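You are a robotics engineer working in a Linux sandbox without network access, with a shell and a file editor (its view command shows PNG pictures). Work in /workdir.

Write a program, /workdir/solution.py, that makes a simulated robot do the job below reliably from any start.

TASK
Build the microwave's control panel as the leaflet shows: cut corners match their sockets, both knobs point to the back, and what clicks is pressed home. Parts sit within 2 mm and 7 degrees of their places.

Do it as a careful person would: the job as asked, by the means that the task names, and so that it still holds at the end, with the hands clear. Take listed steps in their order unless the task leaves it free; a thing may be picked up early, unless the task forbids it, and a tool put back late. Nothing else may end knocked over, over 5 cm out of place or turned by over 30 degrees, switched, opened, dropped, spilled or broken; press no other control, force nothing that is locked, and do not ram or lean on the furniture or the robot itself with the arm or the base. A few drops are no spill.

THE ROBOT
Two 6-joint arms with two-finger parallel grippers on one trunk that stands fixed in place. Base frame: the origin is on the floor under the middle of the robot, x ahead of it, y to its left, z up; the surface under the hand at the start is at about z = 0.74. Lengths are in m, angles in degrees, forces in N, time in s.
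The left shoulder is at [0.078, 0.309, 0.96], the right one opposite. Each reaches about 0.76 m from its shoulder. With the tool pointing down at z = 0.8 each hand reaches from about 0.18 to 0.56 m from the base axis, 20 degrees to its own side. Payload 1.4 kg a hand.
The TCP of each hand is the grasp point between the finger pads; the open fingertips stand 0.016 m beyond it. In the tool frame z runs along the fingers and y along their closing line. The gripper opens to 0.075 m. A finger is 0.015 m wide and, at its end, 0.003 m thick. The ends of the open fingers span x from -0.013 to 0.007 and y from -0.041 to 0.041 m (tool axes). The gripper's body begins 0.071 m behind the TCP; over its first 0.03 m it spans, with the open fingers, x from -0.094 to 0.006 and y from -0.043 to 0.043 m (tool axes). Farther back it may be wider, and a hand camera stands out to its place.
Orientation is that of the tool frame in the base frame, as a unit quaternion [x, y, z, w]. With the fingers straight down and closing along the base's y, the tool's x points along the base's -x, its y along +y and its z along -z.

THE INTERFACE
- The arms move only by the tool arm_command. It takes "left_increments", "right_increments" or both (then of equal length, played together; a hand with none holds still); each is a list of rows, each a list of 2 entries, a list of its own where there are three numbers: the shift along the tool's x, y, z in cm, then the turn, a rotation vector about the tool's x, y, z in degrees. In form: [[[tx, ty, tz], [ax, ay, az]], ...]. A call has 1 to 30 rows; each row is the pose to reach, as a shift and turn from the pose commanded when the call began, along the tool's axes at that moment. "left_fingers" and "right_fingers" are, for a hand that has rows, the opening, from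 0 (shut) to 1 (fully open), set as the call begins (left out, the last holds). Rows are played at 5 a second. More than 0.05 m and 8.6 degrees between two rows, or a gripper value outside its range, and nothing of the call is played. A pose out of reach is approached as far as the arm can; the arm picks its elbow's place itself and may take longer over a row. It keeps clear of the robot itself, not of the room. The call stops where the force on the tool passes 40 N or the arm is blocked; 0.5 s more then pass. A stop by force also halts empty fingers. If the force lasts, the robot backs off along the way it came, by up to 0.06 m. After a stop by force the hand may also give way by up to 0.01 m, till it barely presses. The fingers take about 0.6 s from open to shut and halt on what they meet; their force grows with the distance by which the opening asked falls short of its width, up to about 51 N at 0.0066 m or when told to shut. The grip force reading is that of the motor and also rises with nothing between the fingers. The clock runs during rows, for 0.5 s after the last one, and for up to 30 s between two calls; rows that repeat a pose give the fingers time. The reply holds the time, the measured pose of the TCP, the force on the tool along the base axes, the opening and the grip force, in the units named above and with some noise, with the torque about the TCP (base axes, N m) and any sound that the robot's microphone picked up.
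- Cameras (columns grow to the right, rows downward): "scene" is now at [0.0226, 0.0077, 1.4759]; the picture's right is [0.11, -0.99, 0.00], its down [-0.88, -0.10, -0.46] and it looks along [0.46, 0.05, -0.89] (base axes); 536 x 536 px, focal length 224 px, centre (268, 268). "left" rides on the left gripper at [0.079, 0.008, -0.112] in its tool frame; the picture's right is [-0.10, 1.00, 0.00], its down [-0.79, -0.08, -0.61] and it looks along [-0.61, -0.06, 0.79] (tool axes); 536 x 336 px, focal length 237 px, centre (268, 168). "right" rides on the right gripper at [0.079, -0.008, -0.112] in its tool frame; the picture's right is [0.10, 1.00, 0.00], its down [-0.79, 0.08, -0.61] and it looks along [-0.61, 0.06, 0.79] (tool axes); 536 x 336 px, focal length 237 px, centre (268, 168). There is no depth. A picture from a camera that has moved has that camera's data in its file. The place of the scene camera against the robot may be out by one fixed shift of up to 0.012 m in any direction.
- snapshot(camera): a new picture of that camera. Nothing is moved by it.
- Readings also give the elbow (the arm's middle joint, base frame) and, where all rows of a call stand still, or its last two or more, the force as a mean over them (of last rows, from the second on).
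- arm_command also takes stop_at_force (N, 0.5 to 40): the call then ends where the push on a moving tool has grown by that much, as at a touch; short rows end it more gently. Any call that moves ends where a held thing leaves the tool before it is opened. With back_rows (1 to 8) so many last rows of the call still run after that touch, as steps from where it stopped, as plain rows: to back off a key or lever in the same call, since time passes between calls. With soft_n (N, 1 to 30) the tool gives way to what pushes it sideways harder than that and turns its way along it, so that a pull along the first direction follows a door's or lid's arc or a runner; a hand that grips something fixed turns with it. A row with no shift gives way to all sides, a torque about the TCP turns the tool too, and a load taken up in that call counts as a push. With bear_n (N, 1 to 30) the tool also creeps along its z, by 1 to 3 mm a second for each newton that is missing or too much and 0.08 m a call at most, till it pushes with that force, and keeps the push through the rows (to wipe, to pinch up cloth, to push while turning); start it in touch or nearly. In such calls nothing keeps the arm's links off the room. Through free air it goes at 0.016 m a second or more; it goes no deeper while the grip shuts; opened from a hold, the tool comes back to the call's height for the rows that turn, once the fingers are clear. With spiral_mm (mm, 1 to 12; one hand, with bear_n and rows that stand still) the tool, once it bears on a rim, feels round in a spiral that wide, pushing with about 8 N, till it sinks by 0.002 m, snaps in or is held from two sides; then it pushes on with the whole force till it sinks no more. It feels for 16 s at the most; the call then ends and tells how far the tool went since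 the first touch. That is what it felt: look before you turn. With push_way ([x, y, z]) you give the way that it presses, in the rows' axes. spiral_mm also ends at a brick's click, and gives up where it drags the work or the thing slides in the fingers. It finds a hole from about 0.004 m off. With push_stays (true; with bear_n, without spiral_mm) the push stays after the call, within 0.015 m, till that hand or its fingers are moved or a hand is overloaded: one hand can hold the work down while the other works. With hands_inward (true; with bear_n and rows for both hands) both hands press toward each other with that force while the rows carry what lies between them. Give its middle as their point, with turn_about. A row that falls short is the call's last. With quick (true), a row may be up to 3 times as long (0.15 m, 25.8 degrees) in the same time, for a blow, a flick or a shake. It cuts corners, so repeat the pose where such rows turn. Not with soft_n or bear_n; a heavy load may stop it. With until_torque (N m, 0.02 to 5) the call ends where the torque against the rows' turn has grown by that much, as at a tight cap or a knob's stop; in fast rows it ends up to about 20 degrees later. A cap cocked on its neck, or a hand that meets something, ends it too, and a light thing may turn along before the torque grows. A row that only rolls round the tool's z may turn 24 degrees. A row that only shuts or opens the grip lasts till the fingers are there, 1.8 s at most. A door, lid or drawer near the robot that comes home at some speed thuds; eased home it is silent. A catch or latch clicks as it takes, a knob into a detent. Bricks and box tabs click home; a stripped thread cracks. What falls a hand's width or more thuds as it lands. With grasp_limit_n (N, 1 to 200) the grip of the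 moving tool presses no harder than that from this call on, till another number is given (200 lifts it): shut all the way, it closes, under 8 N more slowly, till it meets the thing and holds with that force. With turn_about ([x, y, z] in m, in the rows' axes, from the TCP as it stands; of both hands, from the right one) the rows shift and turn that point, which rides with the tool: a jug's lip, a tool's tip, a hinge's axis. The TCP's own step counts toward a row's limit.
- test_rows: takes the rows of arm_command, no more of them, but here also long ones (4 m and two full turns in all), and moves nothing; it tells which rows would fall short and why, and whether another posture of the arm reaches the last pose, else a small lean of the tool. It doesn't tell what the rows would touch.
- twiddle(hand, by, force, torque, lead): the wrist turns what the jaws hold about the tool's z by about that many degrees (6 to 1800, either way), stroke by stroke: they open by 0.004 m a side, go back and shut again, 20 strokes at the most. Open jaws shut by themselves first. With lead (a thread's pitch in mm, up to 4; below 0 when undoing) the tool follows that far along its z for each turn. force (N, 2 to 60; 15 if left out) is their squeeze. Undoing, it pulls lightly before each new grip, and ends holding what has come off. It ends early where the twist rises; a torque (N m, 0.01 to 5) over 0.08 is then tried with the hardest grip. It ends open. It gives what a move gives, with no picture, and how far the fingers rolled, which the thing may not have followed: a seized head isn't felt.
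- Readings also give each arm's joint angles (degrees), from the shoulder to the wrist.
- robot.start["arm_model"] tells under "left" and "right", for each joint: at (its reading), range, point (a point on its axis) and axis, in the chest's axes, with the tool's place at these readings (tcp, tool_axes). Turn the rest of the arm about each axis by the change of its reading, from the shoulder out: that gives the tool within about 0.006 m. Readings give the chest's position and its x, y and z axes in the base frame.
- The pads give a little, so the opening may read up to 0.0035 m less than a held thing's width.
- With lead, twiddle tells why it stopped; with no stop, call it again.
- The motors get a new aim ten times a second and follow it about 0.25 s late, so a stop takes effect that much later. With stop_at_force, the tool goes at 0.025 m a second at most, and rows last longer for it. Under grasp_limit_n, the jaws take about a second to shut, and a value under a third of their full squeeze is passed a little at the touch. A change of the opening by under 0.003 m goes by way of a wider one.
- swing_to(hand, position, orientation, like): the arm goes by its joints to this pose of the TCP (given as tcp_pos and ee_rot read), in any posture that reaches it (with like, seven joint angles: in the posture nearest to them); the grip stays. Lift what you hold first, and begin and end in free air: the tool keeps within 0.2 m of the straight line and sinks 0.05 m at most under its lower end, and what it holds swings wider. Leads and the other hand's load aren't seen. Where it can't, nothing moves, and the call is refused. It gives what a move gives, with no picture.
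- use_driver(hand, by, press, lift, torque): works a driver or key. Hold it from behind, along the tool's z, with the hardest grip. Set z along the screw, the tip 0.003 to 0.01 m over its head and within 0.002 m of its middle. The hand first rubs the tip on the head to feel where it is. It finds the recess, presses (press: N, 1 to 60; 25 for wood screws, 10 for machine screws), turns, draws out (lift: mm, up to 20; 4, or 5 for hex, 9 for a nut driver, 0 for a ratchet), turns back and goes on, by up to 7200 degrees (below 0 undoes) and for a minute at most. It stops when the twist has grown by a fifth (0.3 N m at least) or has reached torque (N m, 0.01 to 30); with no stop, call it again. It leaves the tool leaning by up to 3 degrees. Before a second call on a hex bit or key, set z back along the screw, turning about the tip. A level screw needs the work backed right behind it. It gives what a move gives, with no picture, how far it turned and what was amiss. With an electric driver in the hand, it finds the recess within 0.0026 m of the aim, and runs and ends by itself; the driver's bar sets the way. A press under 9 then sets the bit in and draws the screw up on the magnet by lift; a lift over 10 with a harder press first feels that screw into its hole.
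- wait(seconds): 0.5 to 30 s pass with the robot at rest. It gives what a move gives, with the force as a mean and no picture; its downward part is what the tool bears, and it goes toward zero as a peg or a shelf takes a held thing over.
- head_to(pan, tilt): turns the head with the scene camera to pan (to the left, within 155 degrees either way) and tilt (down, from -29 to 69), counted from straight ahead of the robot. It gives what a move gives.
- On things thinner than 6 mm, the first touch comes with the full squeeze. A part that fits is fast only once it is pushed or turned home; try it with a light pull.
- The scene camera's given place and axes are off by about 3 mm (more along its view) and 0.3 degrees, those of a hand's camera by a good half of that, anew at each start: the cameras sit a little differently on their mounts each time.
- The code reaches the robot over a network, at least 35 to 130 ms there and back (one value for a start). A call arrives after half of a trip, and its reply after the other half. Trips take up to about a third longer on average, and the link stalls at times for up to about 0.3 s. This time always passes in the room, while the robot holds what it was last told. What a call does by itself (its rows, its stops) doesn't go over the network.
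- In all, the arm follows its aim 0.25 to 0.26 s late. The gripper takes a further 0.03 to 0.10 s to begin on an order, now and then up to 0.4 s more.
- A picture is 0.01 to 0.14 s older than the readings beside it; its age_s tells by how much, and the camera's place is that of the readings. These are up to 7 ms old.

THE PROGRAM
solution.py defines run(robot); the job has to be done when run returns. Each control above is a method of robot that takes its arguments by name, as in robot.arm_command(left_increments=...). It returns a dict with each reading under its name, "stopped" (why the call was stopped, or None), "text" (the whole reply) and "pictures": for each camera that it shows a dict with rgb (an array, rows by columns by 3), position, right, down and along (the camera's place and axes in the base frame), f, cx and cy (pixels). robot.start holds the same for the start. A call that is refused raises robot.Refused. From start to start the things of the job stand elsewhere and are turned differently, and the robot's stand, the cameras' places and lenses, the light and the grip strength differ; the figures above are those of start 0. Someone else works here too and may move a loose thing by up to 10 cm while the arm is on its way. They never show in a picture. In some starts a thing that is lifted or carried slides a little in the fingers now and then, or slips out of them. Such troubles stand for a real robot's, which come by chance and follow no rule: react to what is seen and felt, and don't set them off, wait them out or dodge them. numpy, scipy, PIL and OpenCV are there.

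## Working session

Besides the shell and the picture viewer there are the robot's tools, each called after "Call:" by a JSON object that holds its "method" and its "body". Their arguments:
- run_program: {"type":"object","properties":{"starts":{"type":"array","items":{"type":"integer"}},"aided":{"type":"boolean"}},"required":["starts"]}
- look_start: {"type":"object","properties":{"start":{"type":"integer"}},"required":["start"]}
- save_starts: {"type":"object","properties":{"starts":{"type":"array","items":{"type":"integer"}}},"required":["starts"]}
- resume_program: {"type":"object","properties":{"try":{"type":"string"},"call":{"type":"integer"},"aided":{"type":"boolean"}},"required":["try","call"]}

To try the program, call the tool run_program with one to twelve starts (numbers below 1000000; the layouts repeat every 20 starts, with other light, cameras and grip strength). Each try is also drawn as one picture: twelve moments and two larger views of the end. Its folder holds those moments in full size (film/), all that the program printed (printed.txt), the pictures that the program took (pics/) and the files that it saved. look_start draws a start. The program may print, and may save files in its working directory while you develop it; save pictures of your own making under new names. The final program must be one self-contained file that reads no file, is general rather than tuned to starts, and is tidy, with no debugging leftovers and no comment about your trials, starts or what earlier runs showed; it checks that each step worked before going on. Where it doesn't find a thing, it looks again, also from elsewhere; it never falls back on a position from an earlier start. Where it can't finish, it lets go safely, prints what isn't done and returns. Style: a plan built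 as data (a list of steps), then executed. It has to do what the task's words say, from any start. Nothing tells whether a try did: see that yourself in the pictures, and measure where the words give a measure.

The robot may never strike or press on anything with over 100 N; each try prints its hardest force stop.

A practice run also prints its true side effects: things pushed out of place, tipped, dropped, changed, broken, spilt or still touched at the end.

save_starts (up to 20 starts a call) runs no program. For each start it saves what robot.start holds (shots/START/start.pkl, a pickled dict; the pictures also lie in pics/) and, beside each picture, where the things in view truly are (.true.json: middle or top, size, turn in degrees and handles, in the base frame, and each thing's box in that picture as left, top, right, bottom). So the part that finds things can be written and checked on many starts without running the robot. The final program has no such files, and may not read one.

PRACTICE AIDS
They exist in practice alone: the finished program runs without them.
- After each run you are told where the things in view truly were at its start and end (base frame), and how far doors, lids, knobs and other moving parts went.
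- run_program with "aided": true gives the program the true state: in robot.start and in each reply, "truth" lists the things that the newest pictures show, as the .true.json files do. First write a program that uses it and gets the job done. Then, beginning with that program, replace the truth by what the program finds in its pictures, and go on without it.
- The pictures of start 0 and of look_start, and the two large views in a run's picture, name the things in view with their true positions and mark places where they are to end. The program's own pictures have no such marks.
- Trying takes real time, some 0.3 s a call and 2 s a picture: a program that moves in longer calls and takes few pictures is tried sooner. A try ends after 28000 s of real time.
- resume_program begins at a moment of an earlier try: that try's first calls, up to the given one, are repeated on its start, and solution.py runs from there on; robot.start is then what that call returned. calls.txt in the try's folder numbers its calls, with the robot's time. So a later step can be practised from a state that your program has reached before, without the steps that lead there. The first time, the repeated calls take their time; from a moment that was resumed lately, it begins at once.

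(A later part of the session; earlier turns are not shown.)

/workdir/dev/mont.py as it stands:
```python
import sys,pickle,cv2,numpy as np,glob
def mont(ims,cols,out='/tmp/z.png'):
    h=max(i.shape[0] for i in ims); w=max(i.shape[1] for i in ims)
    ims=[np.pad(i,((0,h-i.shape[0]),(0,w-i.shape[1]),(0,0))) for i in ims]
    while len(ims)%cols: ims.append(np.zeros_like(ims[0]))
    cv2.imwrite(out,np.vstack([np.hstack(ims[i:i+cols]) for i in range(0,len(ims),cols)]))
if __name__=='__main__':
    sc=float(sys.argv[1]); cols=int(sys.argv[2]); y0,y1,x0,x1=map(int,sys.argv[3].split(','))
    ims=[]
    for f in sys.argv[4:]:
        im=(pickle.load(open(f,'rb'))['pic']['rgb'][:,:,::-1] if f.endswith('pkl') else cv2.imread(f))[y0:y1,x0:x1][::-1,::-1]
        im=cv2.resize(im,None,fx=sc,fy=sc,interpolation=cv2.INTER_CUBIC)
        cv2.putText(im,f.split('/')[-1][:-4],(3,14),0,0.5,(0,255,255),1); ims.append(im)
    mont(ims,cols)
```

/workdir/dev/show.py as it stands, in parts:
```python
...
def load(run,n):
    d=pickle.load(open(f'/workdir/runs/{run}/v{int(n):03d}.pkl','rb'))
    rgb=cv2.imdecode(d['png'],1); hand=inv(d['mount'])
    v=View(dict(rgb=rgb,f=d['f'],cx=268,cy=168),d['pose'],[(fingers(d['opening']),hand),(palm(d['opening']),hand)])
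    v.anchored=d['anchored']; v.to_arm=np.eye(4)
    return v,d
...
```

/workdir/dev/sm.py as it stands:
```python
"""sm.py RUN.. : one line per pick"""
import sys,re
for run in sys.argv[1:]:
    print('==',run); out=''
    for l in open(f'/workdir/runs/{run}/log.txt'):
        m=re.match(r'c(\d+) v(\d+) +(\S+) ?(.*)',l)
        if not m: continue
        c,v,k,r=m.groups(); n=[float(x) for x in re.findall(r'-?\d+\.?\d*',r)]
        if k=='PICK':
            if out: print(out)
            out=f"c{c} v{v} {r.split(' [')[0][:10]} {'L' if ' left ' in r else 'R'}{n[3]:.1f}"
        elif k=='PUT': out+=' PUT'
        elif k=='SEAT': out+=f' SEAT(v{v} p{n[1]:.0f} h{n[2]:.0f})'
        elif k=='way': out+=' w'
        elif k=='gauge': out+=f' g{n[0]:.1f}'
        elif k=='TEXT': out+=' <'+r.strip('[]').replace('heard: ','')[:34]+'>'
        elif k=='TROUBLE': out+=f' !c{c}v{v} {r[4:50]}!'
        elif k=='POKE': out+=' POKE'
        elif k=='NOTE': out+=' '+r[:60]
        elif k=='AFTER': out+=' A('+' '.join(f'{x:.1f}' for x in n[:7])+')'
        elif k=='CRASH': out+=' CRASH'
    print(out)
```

Call:
{"method": "run_program", "body": {"starts": [140,141,142,143,144,145,146,147], "aided": true}}

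```text
start 140: the program ran to its end; ended at 2194 s after 1502 calls; force stops 0; side effects: none; picture: runs/047_start140/film.png
truly, at the start (base frame, m): power selector middle [0.571, 0.163, 0.758], turned -176.0 degrees; clockwork timer middle [0.347, 0.347, 0.758], turned -66.0 degrees; stop keycap middle [0.683, 0.011, 0.751], turned 75.0 degrees; start keycap middle [0.553, -0.163, 0.751], turned 163.0 degrees; door plunger middle [0.375, -0.255, 0.756], turned -137.0 degrees; display module middle [0.496, 0.216, 0.749], turned -107.0 degrees; relay middle [0.37, 0.099, 0.748], turned -9.0 degrees; buzzer middle [0.342, 0.18, 0.747], turned -49.0 degrees; line fuse middle [0.502, 0.342, 0.755], turned -62.0 degrees; microswitch middle [0.49, -0.234, 0.748], turned 51.0 degrees; microswitch middle [0.383, -0.164, 0.748], turned -18.0 degrees; fascia middle [0.618, -0.048, 0.748], turned -90.0 degrees; display bezel middle [0.754, -0.238, 0.746], turned -159.0 degrees; small knob middle [0.278, -0.018, 0.749], turned -98.0 degrees; large knob middle [0.547, -0.353, 0.749], turned -42.0 degrees; grooved block middle [0.502, 0.342, 0.747], turned -62.0 degrees
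truly, at the end (base frame, m): power selector middle [0.505, 0.024, 0.774], turned -90.0 degrees; clockwork timer middle [0.505, -0.034, 0.774], turned -91.0 degrees; stop keycap middle [0.505, -0.094, 0.777], turned 90.0 degrees; start keycap middle [0.505, -0.118, 0.777], turned 90.0 degrees; door plunger middle [0.505, -0.146, 0.772], turned 90.0 degrees; display module middle [0.505, 0.094, 0.765], turned -90.0 degrees; relay middle [0.505, 0.054, 0.765], turned -90.0 degrees; fascia middle [0.405, 0.006, 0.748], turned -89.0 degrees; display bezel middle [0.754, -0.238, 0.746], turned -159.0 degrees; small knob middle [0.278, -0.018, 0.749], turned -98.0 degrees; large knob middle [0.547, -0.353, 0.749], turned -42.0 degrees; leaflet middle [0.829, 0.028, 0.873], turned -86.0 degrees
CRASH RuntimeError('budget')

start 141: the program ran to its end; ended at 1642 s after 1218 calls; force stops 0; side effects: none; picture: runs/047_start141/film.png
truly, at the start (base frame, m): power selector middle [0.739, 0.31, 0.758], turned -87.0 degrees; clockwork timer middle [0.361, 0.357, 0.758], turned -127.0 degrees; stop keycap middle [0.637, -0.177, 0.751], turned 109.0 degrees; start keycap middle [0.636, -0.116, 0.751], turned 101.0 degrees; door plunger middle [0.468, -0.323, 0.756], turned -58.0 degrees; display module middle [0.609, 0.07, 0.749], turned 29.0 degrees; relay middle [0.634, 0.254, 0.748], turned -80.0 degrees; line fuse middle [0.437, 0.363, 0.755], turned -99.0 degrees; microswitch middle [0.433, 0.234, 0.748], turned 2.0 degrees; microswitch middle [0.324, -0.117, 0.748], turned 61.0 degrees; fascia middle [0.303, 0.139, 0.748], turned -96.0 degrees; display bezel middle [0.371, -0.334, 0.746], turned -47.0 degrees; small knob middle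 [0.419, -0.084, 0.749], turned 23.0 degrees; large knob middle [0.548, -0.3, 0.749], turned 56.0 degrees; grooved block middle [0.437, 0.363, 0.747], turned -99.0 degrees
truly, at the end (base frame, m): clockwork timer middle [0.505, 0.066, 0.774], turned -90.0 degrees; stop keycap middle [0.505, 0.006, 0.777], turned -90.0 degrees; start keycap middle [0.505, -0.018, 0.777], turned 90.0 degrees; door plunger middle [0.505, -0.046, 0.772], turned 90.0 degrees; fascia middle [0.505, 0.08, 0.772], turned -90.0 degrees; display bezel middle [0.505, 0.194, 0.783], turned -89.0 degrees; small knob middle [0.505, 0.124, 0.79], turned -90.0 degrees; large knob middle [0.505, 0.066, 0.79], turned -91.0 degrees

start 142: the program ran to its end; ended at 1349 s after 983 calls; force stops 0; side effects: none; picture: runs/047_start142/film.png
truly, at the start (base frame, m): power selector middle [0.297, 0.167, 0.758], turned 12.0 degrees; clockwork timer middle [0.411, 0.229, 0.758], turned 58.0 degrees; stop keycap middle [0.377, -0.269, 0.751], turned -53.0 degrees; start keycap middle [0.415, 0.025, 0.751], turned 166.0 degrees; door plunger middle [0.37, -0.063, 0.756], turned 32.0 degrees; display module middle [0.402, 0.104, 0.749], turned -37.0 degrees; relay middle [0.558, 0.412, 0.748], turned 81.0 degrees; buzzer middle [0.507, 0.427, 0.747], turned 16.0 degrees; line fuse middle [0.323, 0.266, 0.755], turned -89.0 degrees; microswitch middle [0.399, 0.172, 0.748], turned -67.0 degrees; microswitch middle [0.367, -0.188, 0.748], turned 90.0 degrees; fascia middle [0.621, 0.063, 0.748], turned 109.0 degrees; display bezel middle [0.335, -0.374, 0.746], turned -95.0 degrees; small knob middle [0.571, -0.238, 0.749], turned 119.0 degrees; large knob middle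 [0.421, -0.147, 0.749], turned -10.0 degrees; grooved block middle [0.323, 0.266, 0.747], turned -89.0 degrees
truly, at the end (base frame, m): power selector middle [0.297, 0.167, 0.758], turned 12.0 degrees; clockwork timer middle [0.411, 0.229, 0.758], turned 58.0 degrees; stop keycap middle [0.377, -0.269, 0.751], turned -53.0 degrees; start keycap middle [0.415, 0.025, 0.751], turned 166.0 degrees; door plunger middle [0.37, -0.063, 0.756], turned 32.0 degrees; display module middle [0.402, 0.104, 0.749], turned -37.0 degrees; relay middle [0.558, 0.412, 0.748], turned 81.0 degrees; line fuse middle [0.505, 0.048, 0.765], turned -90.0 degrees; microswitch middle [0.399, 0.172, 0.748], turned -67.0 degrees; microswitch middle [0.367, -0.188, 0.748], turned 90.0 degrees; fascia middle [0.619, 0.072, 0.748], turned 109.0 degrees; display bezel middle [0.335, -0.374, 0.746], turned -95.0 degrees; small knob middle [0.571, -0.238, 0.749], turned 119.0 degrees; large knob middle [0.421, -0.147, 0.749], turned -10.0 degrees; grooved block middle [0.323, 0.266, 0.747], turned -89.0 degrees
FAILED buzzer

start 143: the program ran to its end; ended at 1645 s after 1238 calls; force stops 0; side effects: none; picture: runs/047_start143/film.png
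truly, at the start (base frame, m): power selector middle [0.325, 0.011, 0.758], turned -114.0 degrees; clockwork timer middle [0.407, 0.306, 0.758], turned -129.0 degrees; stop keycap middle [0.633, -0.349, 0.751], turned 137.0 degrees; start keycap middle [0.368, -0.239, 0.751], turned -176.0 degrees; door plunger middle [0.391, -0.536, 0.756], turned -100.0 degrees; display module middle [0.424, -0.003, 0.749], turned -70.0 degrees; relay middle [0.587, 0.196, 0.748], turned 83.0 degrees; buzzer middle [0.678, 0.064, 0.747], turned 174.0 degrees; line fuse middle [0.475, 0.155, 0.755], turned -83.0 degrees; microswitch middle [0.574, -0.373, 0.748], turned -161.0 degrees; microswitch middle [0.515, -0.482, 0.748], turned -34.0 degrees; fascia middle [0.607, -0.038, 0.748], turned -87.0 degrees; display bezel middle [0.451, -0.499, 0.746], turned -91.0 degrees; small knob middle [0.585, -0.438, 0.749], turned 148.0 degrees; large knob middle [0.57, -0.314, 0.749], turned -56.0 degrees; grooved block middle [0.475, 0.155, 0.747], turned -83.0 degrees
truly, at the end (base frame, m): power selector middle [0.505, -0.026, 0.774], turned -90.0 degrees; clockwork timer middle [0.505, -0.084, 0.774], turned -90.0 degrees; door plunger middle [0.505, -0.196, 0.772], turned -90.0 degrees; display module middle [0.505, 0.044, 0.765], turned -90.0 degrees; relay middle [0.505, 0.004, 0.765], turned -90.0 degrees; line fuse middle [0.505, -0.052, 0.765], turned -90.0 degrees; fascia middle [0.505, -0.07, 0.772], turned -90.0 degrees; display bezel middle [0.505, 0.044, 0.783], turned -90.0 degrees; small knob middle [0.505, -0.026, 0.79], turned -90.0 degrees; large knob middle [0.505, -0.084, 0.79], turned -90.0 degrees

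start 144: the program ran to its end; ended at 2089 s after 1503 calls; force stops 0; side effects: none; picture: runs/047_start144/film.png
truly, at the start (base frame, m): power selector middle [0.586, 0.086, 0.758], turned 175.0 degrees; clockwork timer middle [0.484, 0.159, 0.758], turned -168.0 degrees; stop keycap middle [0.361, -0.302, 0.751], turned -20.0 degrees; start keycap middle [0.388, -0.225, 0.751], turned -125.0 degrees; door plunger middle [0.597, -0.453, 0.756], turned -49.0 degrees; display module middle [0.571, 0.236, 0.749], turned 45.0 degrees; relay middle [0.347, 0.018, 0.748], turned -96.0 degrees; buzzer middle [0.569, 0.358, 0.747], turned 25.0 degrees; line fuse middle [0.411, 0.185, 0.755], turned -66.0 degrees; microswitch middle [0.361, -0.151, 0.748], turned -27.0 degrees; fascia middle [0.618, -0.12, 0.748], turned -94.0 degrees; display bezel middle [0.583, -0.377, 0.746], turned 121.0 degrees; small knob middle [0.467, -0.455, 0.749], turned 102.0 degrees; large knob middle [0.412, -0.012, 0.749], turned -95.0 degrees; grooved block middle [0.411, 0.185, 0.747], turned -66.0 degrees
truly, at the end (base frame, m): power selector middle [0.505, -0.026, 0.774], turned -90.0 degrees; display module middle [0.505, 0.044, 0.765], turned -89.0 degrees; relay middle [0.505, 0.004, 0.765], turned -90.0 degrees; fascia middle [0.504, -0.088, 0.786], turned -86.0 degrees; display bezel middle [0.583, -0.377, 0.746], turned 121.0 degrees; small knob middle [0.467, -0.455, 0.749], turned 102.0 degrees; large knob middle [0.41, -0.011, 0.749], turned -94.0 degrees
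CRASH RuntimeError('budget')

start 145: the program ran to its end; ended at 1605 s after 1113 calls; force stops 0; side effects: none; picture: runs/047_start145/film.png
truly, at the start (base frame, m): power selector middle [0.48, 0.428, 0.758], turned -166.0 degrees; clockwork timer middle [0.592, 0.364, 0.758], turned 51.0 degrees; stop keycap middle [0.699, -0.183, 0.751], turned -22.0 degrees; start keycap middle [0.42, -0.146, 0.751], turned 23.0 degrees; door plunger middle [0.546, -0.408, 0.756], turned 108.0 degrees; display module middle [0.463, 0.137, 0.749], turned -173.0 degrees; relay middle [0.28, 0.28, 0.748], turned -125.0 degrees; buzzer middle [0.482, 0.226, 0.747], turned 80.0 degrees; line fuse middle [0.523, 0.317, 0.755], turned -114.0 degrees; microswitch middle [0.381, 0.217, 0.748], turned 62.0 degrees; microswitch middle [0.414, -0.091, 0.748], turned 59.0 degrees; fascia middle [0.67, 0.12, 0.748], turned 101.0 degrees; display bezel middle [0.444, 0.012, 0.746], turned 150.0 degrees; small knob middle [0.474, -0.152, 0.749], turned 52.0 degrees; large knob middle [0.571, -0.275, 0.749], turned 84.0 degrees; grooved block middle [0.523, 0.317, 0.747], turned -114.0 degrees
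truly, at the end (base frame, m): stop keycap middle [0.555, -0.044, 0.777], turned 90.0 degrees; start keycap middle [0.555, -0.068, 0.777], turned 90.0 degrees; door plunger middle [0.555, -0.096, 0.772], turned 89.0 degrees; fascia middle [0.555, 0.03, 0.772], turned -90.0 degrees; display bezel middle [0.555, 0.144, 0.783], turned -90.0 degrees; small knob middle [0.555, 0.074, 0.79], turned -91.0 degrees; large knob middle [0.555, 0.016, 0.79], turned -90.0 degrees; grooved block middle [0.522, 0.317, 0.747], turned -114.0 degrees

start 146: the program ran to its end; ended at 1864 s after 1322 calls; force stops 0; side effects: none; picture: runs/047_start146/film.png
truly, at the start (base frame, m): power selector middle [0.417, 0.099, 0.758], turned 51.0 degrees; clockwork timer middle [0.676, 0.346, 0.758], turned -61.0 degrees; stop keycap middle [0.493, -0.261, 0.751], turned -54.0 degrees; start keycap middle [0.397, -0.278, 0.751], turned 72.0 degrees; door plunger middle [0.428, -0.222, 0.756], turned -53.0 degrees; display module middle [0.537, 0.328, 0.749], turned -21.0 degrees; relay middle [0.452, 0.173, 0.748], turned 98.0 degrees; buzzer middle [0.476, 0.302, 0.747], turned -25.0 degrees; line fuse middle [0.422, 0.34, 0.755], turned -83.0 degrees; microswitch middle [0.356, 0.063, 0.748], turned -11.0 degrees; microswitch middle [0.4, 0.037, 0.748], turned 14.0 degrees; fascia middle [0.632, 0.126, 0.748], turned -68.0 degrees; display bezel middle [0.632, -0.271, 0.746], turned 53.0 degrees; small knob middle [0.501, -0.364, 0.749], turned 76.0 degrees; large knob middle [0.512, -0.165, 0.749], turned -170.0 degrees; grooved block middle [0.422, 0.34, 0.747], turned -83.0 degrees
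truly, at the end (base frame, m): clockwork timer middle [0.505, 0.066, 0.774], turned -90.0 degrees; stop keycap middle [0.505, 0.006, 0.777], turned 90.0 degrees; start keycap middle [0.505, -0.018, 0.777], turned 90.0 degrees; door plunger middle [0.505, -0.046, 0.772], turned 90.0 degrees; fascia middle [0.505, 0.08, 0.772], turned -90.0 degrees; display bezel middle [0.505, 0.194, 0.783], turned 90.0 degrees; small knob middle [0.505, 0.124, 0.79], turned -90.0 degrees; large knob middle [0.505, 0.066, 0.79], turned -89.0 degrees; grooved block middle [0.422, 0.34, 0.747], turned -83.0 degrees

start 147: the program ran to its end; ended at 1938 s after 1345 calls; force stops 0; side effects: none; picture: runs/047_start147/film.png
truly, at the start (base frame, m): power selector middle [0.411, 0.013, 0.758], turned 33.0 degrees; clockwork timer middle [0.547, 0.222, 0.758], turned -45.0 degrees; stop keycap middle [0.395, -0.086, 0.751], turned -157.0 degrees; start keycap middle [0.433, -0.267, 0.751], turned -130.0 degrees; display module middle [0.563, 0.406, 0.749], turned -96.0 degrees; relay middle [0.62, 0.369, 0.748], turned -107.0 degrees; buzzer middle [0.631, 0.247, 0.747], turned -157.0 degrees; line fuse middle [0.552, 0.292, 0.755], turned -105.0 degrees; microswitch middle [0.424, -0.384, 0.748], turned -156.0 degrees; microswitch middle [0.311, -0.07, 0.748], turned 83.0 degrees; fascia middle [0.635, -0.014, 0.748], turned -89.0 degrees; display bezel middle [0.597, -0.393, 0.746], turned 40.0 degrees; small knob middle [0.422, -0.544, 0.749], turned -165.0 degrees; large knob middle [0.498, -0.292, 0.749], turned 16.0 degrees; grooved block middle [0.552, 0.292, 0.747], turned -105.0 degrees
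truly, at the end (base frame, m): power selector middle [0.505, 0.024, 0.774], turned -90.0 degrees; clockwork timer middle [0.505, -0.034, 0.774], turned -90.0 degrees; stop keycap middle [0.505, -0.094, 0.777], turned -90.0 degrees; start keycap middle [0.505, -0.118, 0.777], turned 90.0 degrees; display module middle [0.505, 0.094, 0.765], turned -89.0 degrees; fascia middle [0.505, -0.02, 0.772], turned -90.0 degrees; display bezel middle [0.505, 0.094, 0.783], turned -91.0 degrees; small knob middle [0.505, 0.024, 0.79], turned -90.0 degrees; large knob middle [0.505, -0.034, 0.79], turned -90.0 degrees
```

```bash
cd /workdir && python3 dev/sm.py 047_start140 047_start142 047_start144 | cut -c1-520
```

```text
== 047_start140
c144 v41 fuse L1.0 PUT
c164 v47 fuse L0.0 table -0.58 DROP fuse [-24.56 -11.96 33.88 0.00 0.00 178.21] !c182v52 ped on purpose! search fuse [376.96 51.27 1.51] 3 [375.92 49.70 2.30] 10.79 
c207 v58 fuse L0.0 table -1.04 SEAT(v63 p23 h-1) lay 0.06 -1.12 -0.15 A(1.0 0.0 -0.6 4.7 -0.1 0.0 -0.1) centre width 31.20 -0.28 A(1.0 0.1 0.1 5.1 0.9 0.0 -0.1) POKE <snap> A(1.0 0.1 1.3 0.1 0.7 0.0 -0.4)
c254 v71 buzzer R0.0 slid [0 1 2 0 0 0] 0.69 DROP buzzer [32.27 -41.60 14.50 0.00 0.00 18.79] !c280v76 ped on purpose! search buzzer [437.67 -16.41 6.81] 3 [436.98 -16.53 7.06] 89
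c307 v82 buzzer L3.7 slid [0 -2 0 0 0 0] 0.76 set down 89.68 29.61 PUT search buzzer [398.91 -6.21 5.57] 3 [398.31 -5.93 6.34] 0.78
c358 v94 buzzer R0.0 SEAT(v99 p18 h-62) w <snap>
c388 v101 relay L0.0 SEAT(v106 p17 h-91) w <snap>
c415 v108 display mo L0.0 SEAT(v113 p17 h-91) w <snap>
c445 v115 timer L0.5 SEAT(v120 p37 h-91) w A(1.0 0.1 -0.3 0.4 0.3 0.9 -2.2)
c477 v124 selector L1.0 PUT
c498 v130 selector L0.0 SEAT(v135 p23 h-91) w A(1.0 0.1 0.7 0.3 2.4 0.4 1.5)
c532 v139 microswitc R0.0 !c535v140 microswitch is not where it was! search microswitch [488.88 -241.31 6.92] 3 [489.39 -241.36 7
c560 v146 microswitc R0.0 DROP microswitch [117.90 10.47 30.69 0.00 0.00 14.27] !c578v151 ped on purpose! search microswitch [506.69 -127.68 25.64] 3 [506.71 -126.60 
c603 v157 microswitc R3.4 set down 103.42 27.57 PUT search microswitch [408.11 -124.23 3.86] 3 [407.63 -123.82 4
c647 v169 microswitc R3.4 set down 94.48 10.16 PUT search microswitch [410.06 -120.29 5.57] 3 [408.78 -120.42 6
c691 v181 microswitc R0.0 SEAT(v186 p16 h89) w <snap>
c722 v188 microswitc R0.0 DROP microswitch [126.07 -22.27 22.16 -0.00 -0.00 -170.11] !c739v193 ped on purpose! search microswitch [445.97 -163.92 5.93] 3 [445.07 -164.02 7
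c764 v199 microswitc R0.0 SEAT(v204 p17 h-1) w <snap>
c794 v206 door plung R0.0 DROP door plunger [109.34 4.70 38.12 -0.00 -0.00 -173.83] !c811v211 ped on purpose! search door plunger [533.60 -172.06 27.29] 3 [530.40 -173.13
c836 v217 door plung R5.1 set down 104.07 90.00 PUT search door plunger [453.49 -241.64 9.91] 3 [451.74 -241.71 
c880 v229 door plung R3.0 set down 91.20 21.99 PUT search door plunger [451.28 -244.53 11.03] 3 [449.06 -245.26
c924 v241 door plung R0.0 SEAT(v246 p17 h89) w A(1.0 0.0 0.3 -0.1 0.8 -2.1 0.8)
c960 v251 start keyc R0.9 DROP start keycap [116.94 -27.21 47.98 0.00 0.00 11.44] !c980v256 ped on purpose! search start keycap [374.13 -106.66 8.94] 3 [372.07 -105.20 
c1005 v262 start keyc R3.5 set down 98.07 27.47 PUT search start keycap [364.53 -73.85 7.59] 3 [363.69 -74.32 8.
c1049 v274 start keyc R0.0 SEAT(v279 p16 h89) w A(1.0 -0.2 -0.2 1.1 -0.8 1.5 -0.9)
c1079 v283 stop keyca L10.4 slid [1 1 -10 3 -3 0] 0.75 !c1096v288 stop keycap has shifted in the fingers! set down 0.30 12.62 PUT search stop keycap [575.96 43.02 10.81] 3 [576.35 42.73 10.8
c1134 v295 stop keyca L1.1 PUT
c1157 v301 stop keyca R0.0 SEAT(v306 p16 h89) w A(1.0 -0.2 -0.3 0.9 0.3 1.5 0.7) A(2.0 0.3 0.1 -0.0 1.2 -0.2 -1.3) A(2.0 0.0 0.6 0.6 1.5 -0.2 -0.3) A(2.0 -0.4 0.4 0.5 0.4 0.9 0.6) A(1.0 0.0 0.5 0.8 0.8 1.3 0.0) A(1.0 -0.2 0.0 0.8 0.4 2.4 0.7)
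c1218 v318 fascia R1.0 PUT
c1245 v324 fascia R0.0 DROP fascia [-4.02 -25.50 54.10 0.00 0.00 -0.17] !c1263v329 ped on purpose! A(1.0 0.1 0.3 -0.1 0.8 -0.9 -1.0) A(2.0 0.1 0.1 0.4 1.3 -0.4 -0.2) A(2.0 -0.1 0.3 0.6 0.4 0.4 0.1) A(1.0 -0.0 0.4 0.9 0.9 1.6 -0.1) A(1.0 0.6 -0.4 2.1 -8.6 -2.3 1.2) A(2.0 0.1 -0.3 2.1 -9.4 -3.8 1.3) !c1291v338 stop keycap does not sit right!
c1292 v338 stop keyca R0.6 SEAT(v343 p32 h89) w A(1.0 -0.1 -0.3 0.6 -0.5 1.1 0.2) search fascia [423.51 -13.40 13.39] 3 [419.66 -13.96 3.19] 1 search fascia [420.73 -34.19 8.72] 3 [419.86 -29.39 10.87] 1 search fascia [422.40 9.85 15.11] 3 [419.88 3.41 10.22] 1.39
c1372 v359 fascia L6.7 set down 179.20 179.59 PUT search fascia [413.08 0.84 5.24] 3 [411.10 -0.41 2.61] 179.1
c1431 v371 fascia R6.6 set down 179.69 179.96 PUT search fascia [410.09 0.43 5.96] 3 [409.33 0.25 1.95] 178.90
c1496 v383 fascia L7.0 CRASH
== 047_start142
c145 v41 fuse L1.0 PUT
c165 v47 fuse L0.0 table -2.32 DROP fuse [-40.45 13.88 23.43 0.00 0.00 177.73] !c184v52 ped on purpose! search fuse [507.79 -12.96 16.91] 3 [492.65 -12.47 16.08] 13 search fuse [555.74 64.86 6.10] 3 [550.40 65.97 11.50] 32.15
c223 v61 fuse L0.9 set down 29.22 13.14 PUT search fuse [507.18 -11.26 20.08] 3 [492.44 -12.86 17.48] 12 search fuse [499.05 -79.57 21.76] 3 [503.69 -85.03 19.31] 35 search fuse [499.30 -36.63 18.84] 3 [495.78 -33.04 28.17] 43
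c298 v79 fuse R0.9 set down 7.73 0.02 PUT <stopped in row 10 (right hand): th> !c313v84 right arm was stopped: stopped in row 10 (righ! realigned [-0.03 0.07 -0.48 0.28 -0.10 -0.01] search fuse [575.25 -1.62 1.90] 3 [571.84 -2.20 4.23] 10.02 
c341 v90 fuse R0.3 table 0.59 SEAT(v95 p30 h-1) lay -0.07 0.62 -1.27 A(1.0 -0.0 -0.9 4.6 -0.7 0.0 -0.1) centre width 35.40 -2.23 width 31.10 3.09 A(1.0 0.1 0.2 4.5 0.7 -0.0 0.0) POKE <snap> A(1.0 -0.2 1.2 0.2 -0.1 -0.0 0.2)
c421 v104 buzzer L0.0 !c424v105 buzzer is not where it was!
c425 v105 buzzer L0.0 DROP buzzer [76.42 -16.52 22.07 0.00 0.00 20.19] !c442v110 ped on purpose! search buzzer [640.82 -46.03 24.48] 1 [645.35 -67.44 24.94]  search buzzer [658.52 -61.84 14.52] 1 [661.59 -64.79 15.23] 
c565 v145 buzzer R3.6 !c577v148 fingers missed the buzzer! search buzzer [651.55 -30.33 16.05] 1 [666.74 -53.01 23.37]  search buzzer [658.78 -53.66 15.03] 1 [660.14 -55.35 15.63] 
c704 v183 buzzer R4.0 !c708v184 buzzer is not where it was! search buzzer [651.11 -28.62 14.97] 1 [631.99 -38.34 28.55] 
c828 v218 buzzer R2.1 !c832v219 buzzer is not where it was! search buzzer [642.95 -46.08 24.57] 1 [651.54 -57.13 19.56] 
c851 v223 buzzer R7.1 !c855v224 buzzer is not where it was! search buzzer [646.31 -44.70 20.80] 1 [652.81 -56.26 20.37] 
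c977 v258 buzzer R7.0 !c981v259 buzzer is not where it was! FAILED buzzer
== 047_start144
c142 v40 fuse L1.0 PUT
c164 v46 fuse R0.0 table 0.16 SEAT(v51 p21 h1) lay 0.11 -0.52 -1.58 A(1.0 -0.0 1.0 4.7 0.1 -0.0 0.1) centre width 31.00 -1.37 A(1.0 -0.1 -0.1 4.4 -0.1 -0.0 -0.1) POKE <snap> A(1.0 0.1 -0.5 0.2 -0.2 -0.0 0.4)
c220 v60 buzzer L0.5 SEAT(v65 p38 h-60) w <snap>
c250 v67 relay L0.0 SEAT(v72 p24 h1) w <snap>
c277 v74 display mo L0.0 DROP display module [-119.63 -21.20 32.90 0.00 0.00 0.85] !c295v79 ped on purpose! search display module [415.45 67.74 7.45] 3 [414.70 67.64 7.
c322 v85 display mo R7.0 set down 179.08 112.14 PUT search display module [352.30 -27.99 5.54] 3 [351.50 -28.68 
c369 v97 display mo L6.8 set down 179.05 103.59 PUT search display module [367.87 -44.53 13.02] 3 [366.21 -44.07
c413 v109 display mo L2.9 set down 89.53 20.92 PUT search display module [371.03 -38.52 6.03] 3 [370.37 -37.94 
c459 v121 display mo L0.0 SEAT(v126 p15 h-88) w <snap>
c488 v128 timer L1.0 PUT
c510 v134 timer R0.0 DROP timer [39.32 -12.19 42.55 0.00 0.00 21.97] !c529v139 ped on purpose! search timer [447.40 -80.35 6.65] 3 [446.62 -80.28 7.74] 1.1
c556 v145 timer L0.8 SEAT(v150 p42 h-89) w A(1.0 0.0 -0.5 0.3 -0.1 0.3 -1.8)
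c587 v154 selector L1.3 PUT
c609 v160 selector R0.1 SEAT(v165 p23 h91) w A(1.0 -0.2 -0.1 0.8 0.7 -0.3 0.7)
c653 v171 microswitc R0.0 DROP microswitch [41.74 -36.54 31.11 0.00 0.00 -20.97] !c670v176 ped on purpose!
c691 v181 microswitc R0.0 SEAT(v186 p18 h1) w <snap>
c717 v188 microswitc R0.0 DROP microswitch [119.20 -22.61 26.96 0.00 0.00 160.38] !c737v193 ped on purpose! search microswitch [458.33 -116.37 4.46] 3 [457.98 -116.05 5 search microswitch [623.25 -183.96 19.52] 3 [627.05 -187.60 
c777 v202 microswitc L3.4 set down 94.05 24.07 PUT search microswitch [405.11 -83.28 7.19] 3 [405.11 -83.55 6.3
c824 v214 microswitc R0.0 SEAT(v219 p17 h0) w <snap>
c853 v221 door plung R0.2 PUT
c875 v227 door plung R0.5 SEAT(v232 p23 h91) w A(1.0 -0.1 0.2 0.2 0.6 -0.9 0.0)
c911 v236 start keyc R0.0 DROP start keycap [126.14 -16.53 44.63 -0.00 -0.00 -176.35] !c928v241 ped on purpose!
c976 v253 start keyc R1.7 !c979v254 start keycap is not where it was! search start keycap [241.02 -161.61 16.04] 3 [242.70 -164.78
c1021 v262 start keyc R1.9 !c1024v263 start keycap is not where it was! search start keycap [240.55 -163.36 16.22] 3 [242.46 -157.41
c1053 v269 start keyc R1.2 set down 28.29 0.13 PUT search start keycap [290.38 -156.42 5.13] 3 [289.54 -157.39 
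c1100 v281 start keyc R3.0 set down 92.25 19.57 PUT search start keycap [290.85 -163.17 6.72] 3 [290.33 -163.71 
c1148 v293 start keyc R0.0 SEAT(v298 p16 h91) w A(1.0 0.3 0.1 1.0 0.8 -0.8 0.5)
c1178 v302 stop keyca R0.0 DROP stop keycap [114.74 15.84 55.12 0.00 0.00 -1.18] !c1197v308 ped on purpose! search stop keycap [609.59 -108.51 25.36] 3 [609.90 -108.19 
c1224 v314 stop keyca R4.3 set down 92.45 90.00 PUT search stop keycap [451.71 -160.38 8.60] 3 [451.26 -160.10 7
c1268 v326 stop keyca R3.2 set down 91.78 25.19 PUT search stop keycap [451.56 -169.01 10.41] 3 [451.09 -168.86 
c1313 v338 stop keyca R0.0 SEAT(v343 p16 h91) w A(1.0 0.2 0.3 0.9 -0.4 -0.6 0.2) A(2.0 -0.3 0.1 -0.1 0.9 0.1 -0.8) A(2.0 -0.0 0.1 0.6 1.1 -0.6 0.3) A(2.0 -0.0 0.4 0.1 0.2 -0.2 0.1) A(1.0 0.4 0.0 1.2 0.3 -2.1 0.3) A(1.0 0.2 -0.1 1.0 -0.6 -2.3 0.5)
c1369 v355 fascia R1.0 PUT
c1394 v361 fascia R0.0 DROP fascia [19.09 0.28 51.27 0.00 0.00 4.08] !c1411v366 ped on purpose! A(1.0 -1.9 0.1 0.3 3.8 17.5 4.2) A(2.0 0.3 -0.3 1.2 -1.8 -3.3 1.3) !c1422v369 timer does not sit right! search timer [513.18 -143.15 41.29] 3 [518.03 -147.42 34.54] search timer [511.28 -78.36 29.01] 3 [508.54 -70.45 31.31] 1 search timer [502.91 7.93 36.23] 3 [503.45 33.89 39.92] 42.6 CRASH
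```

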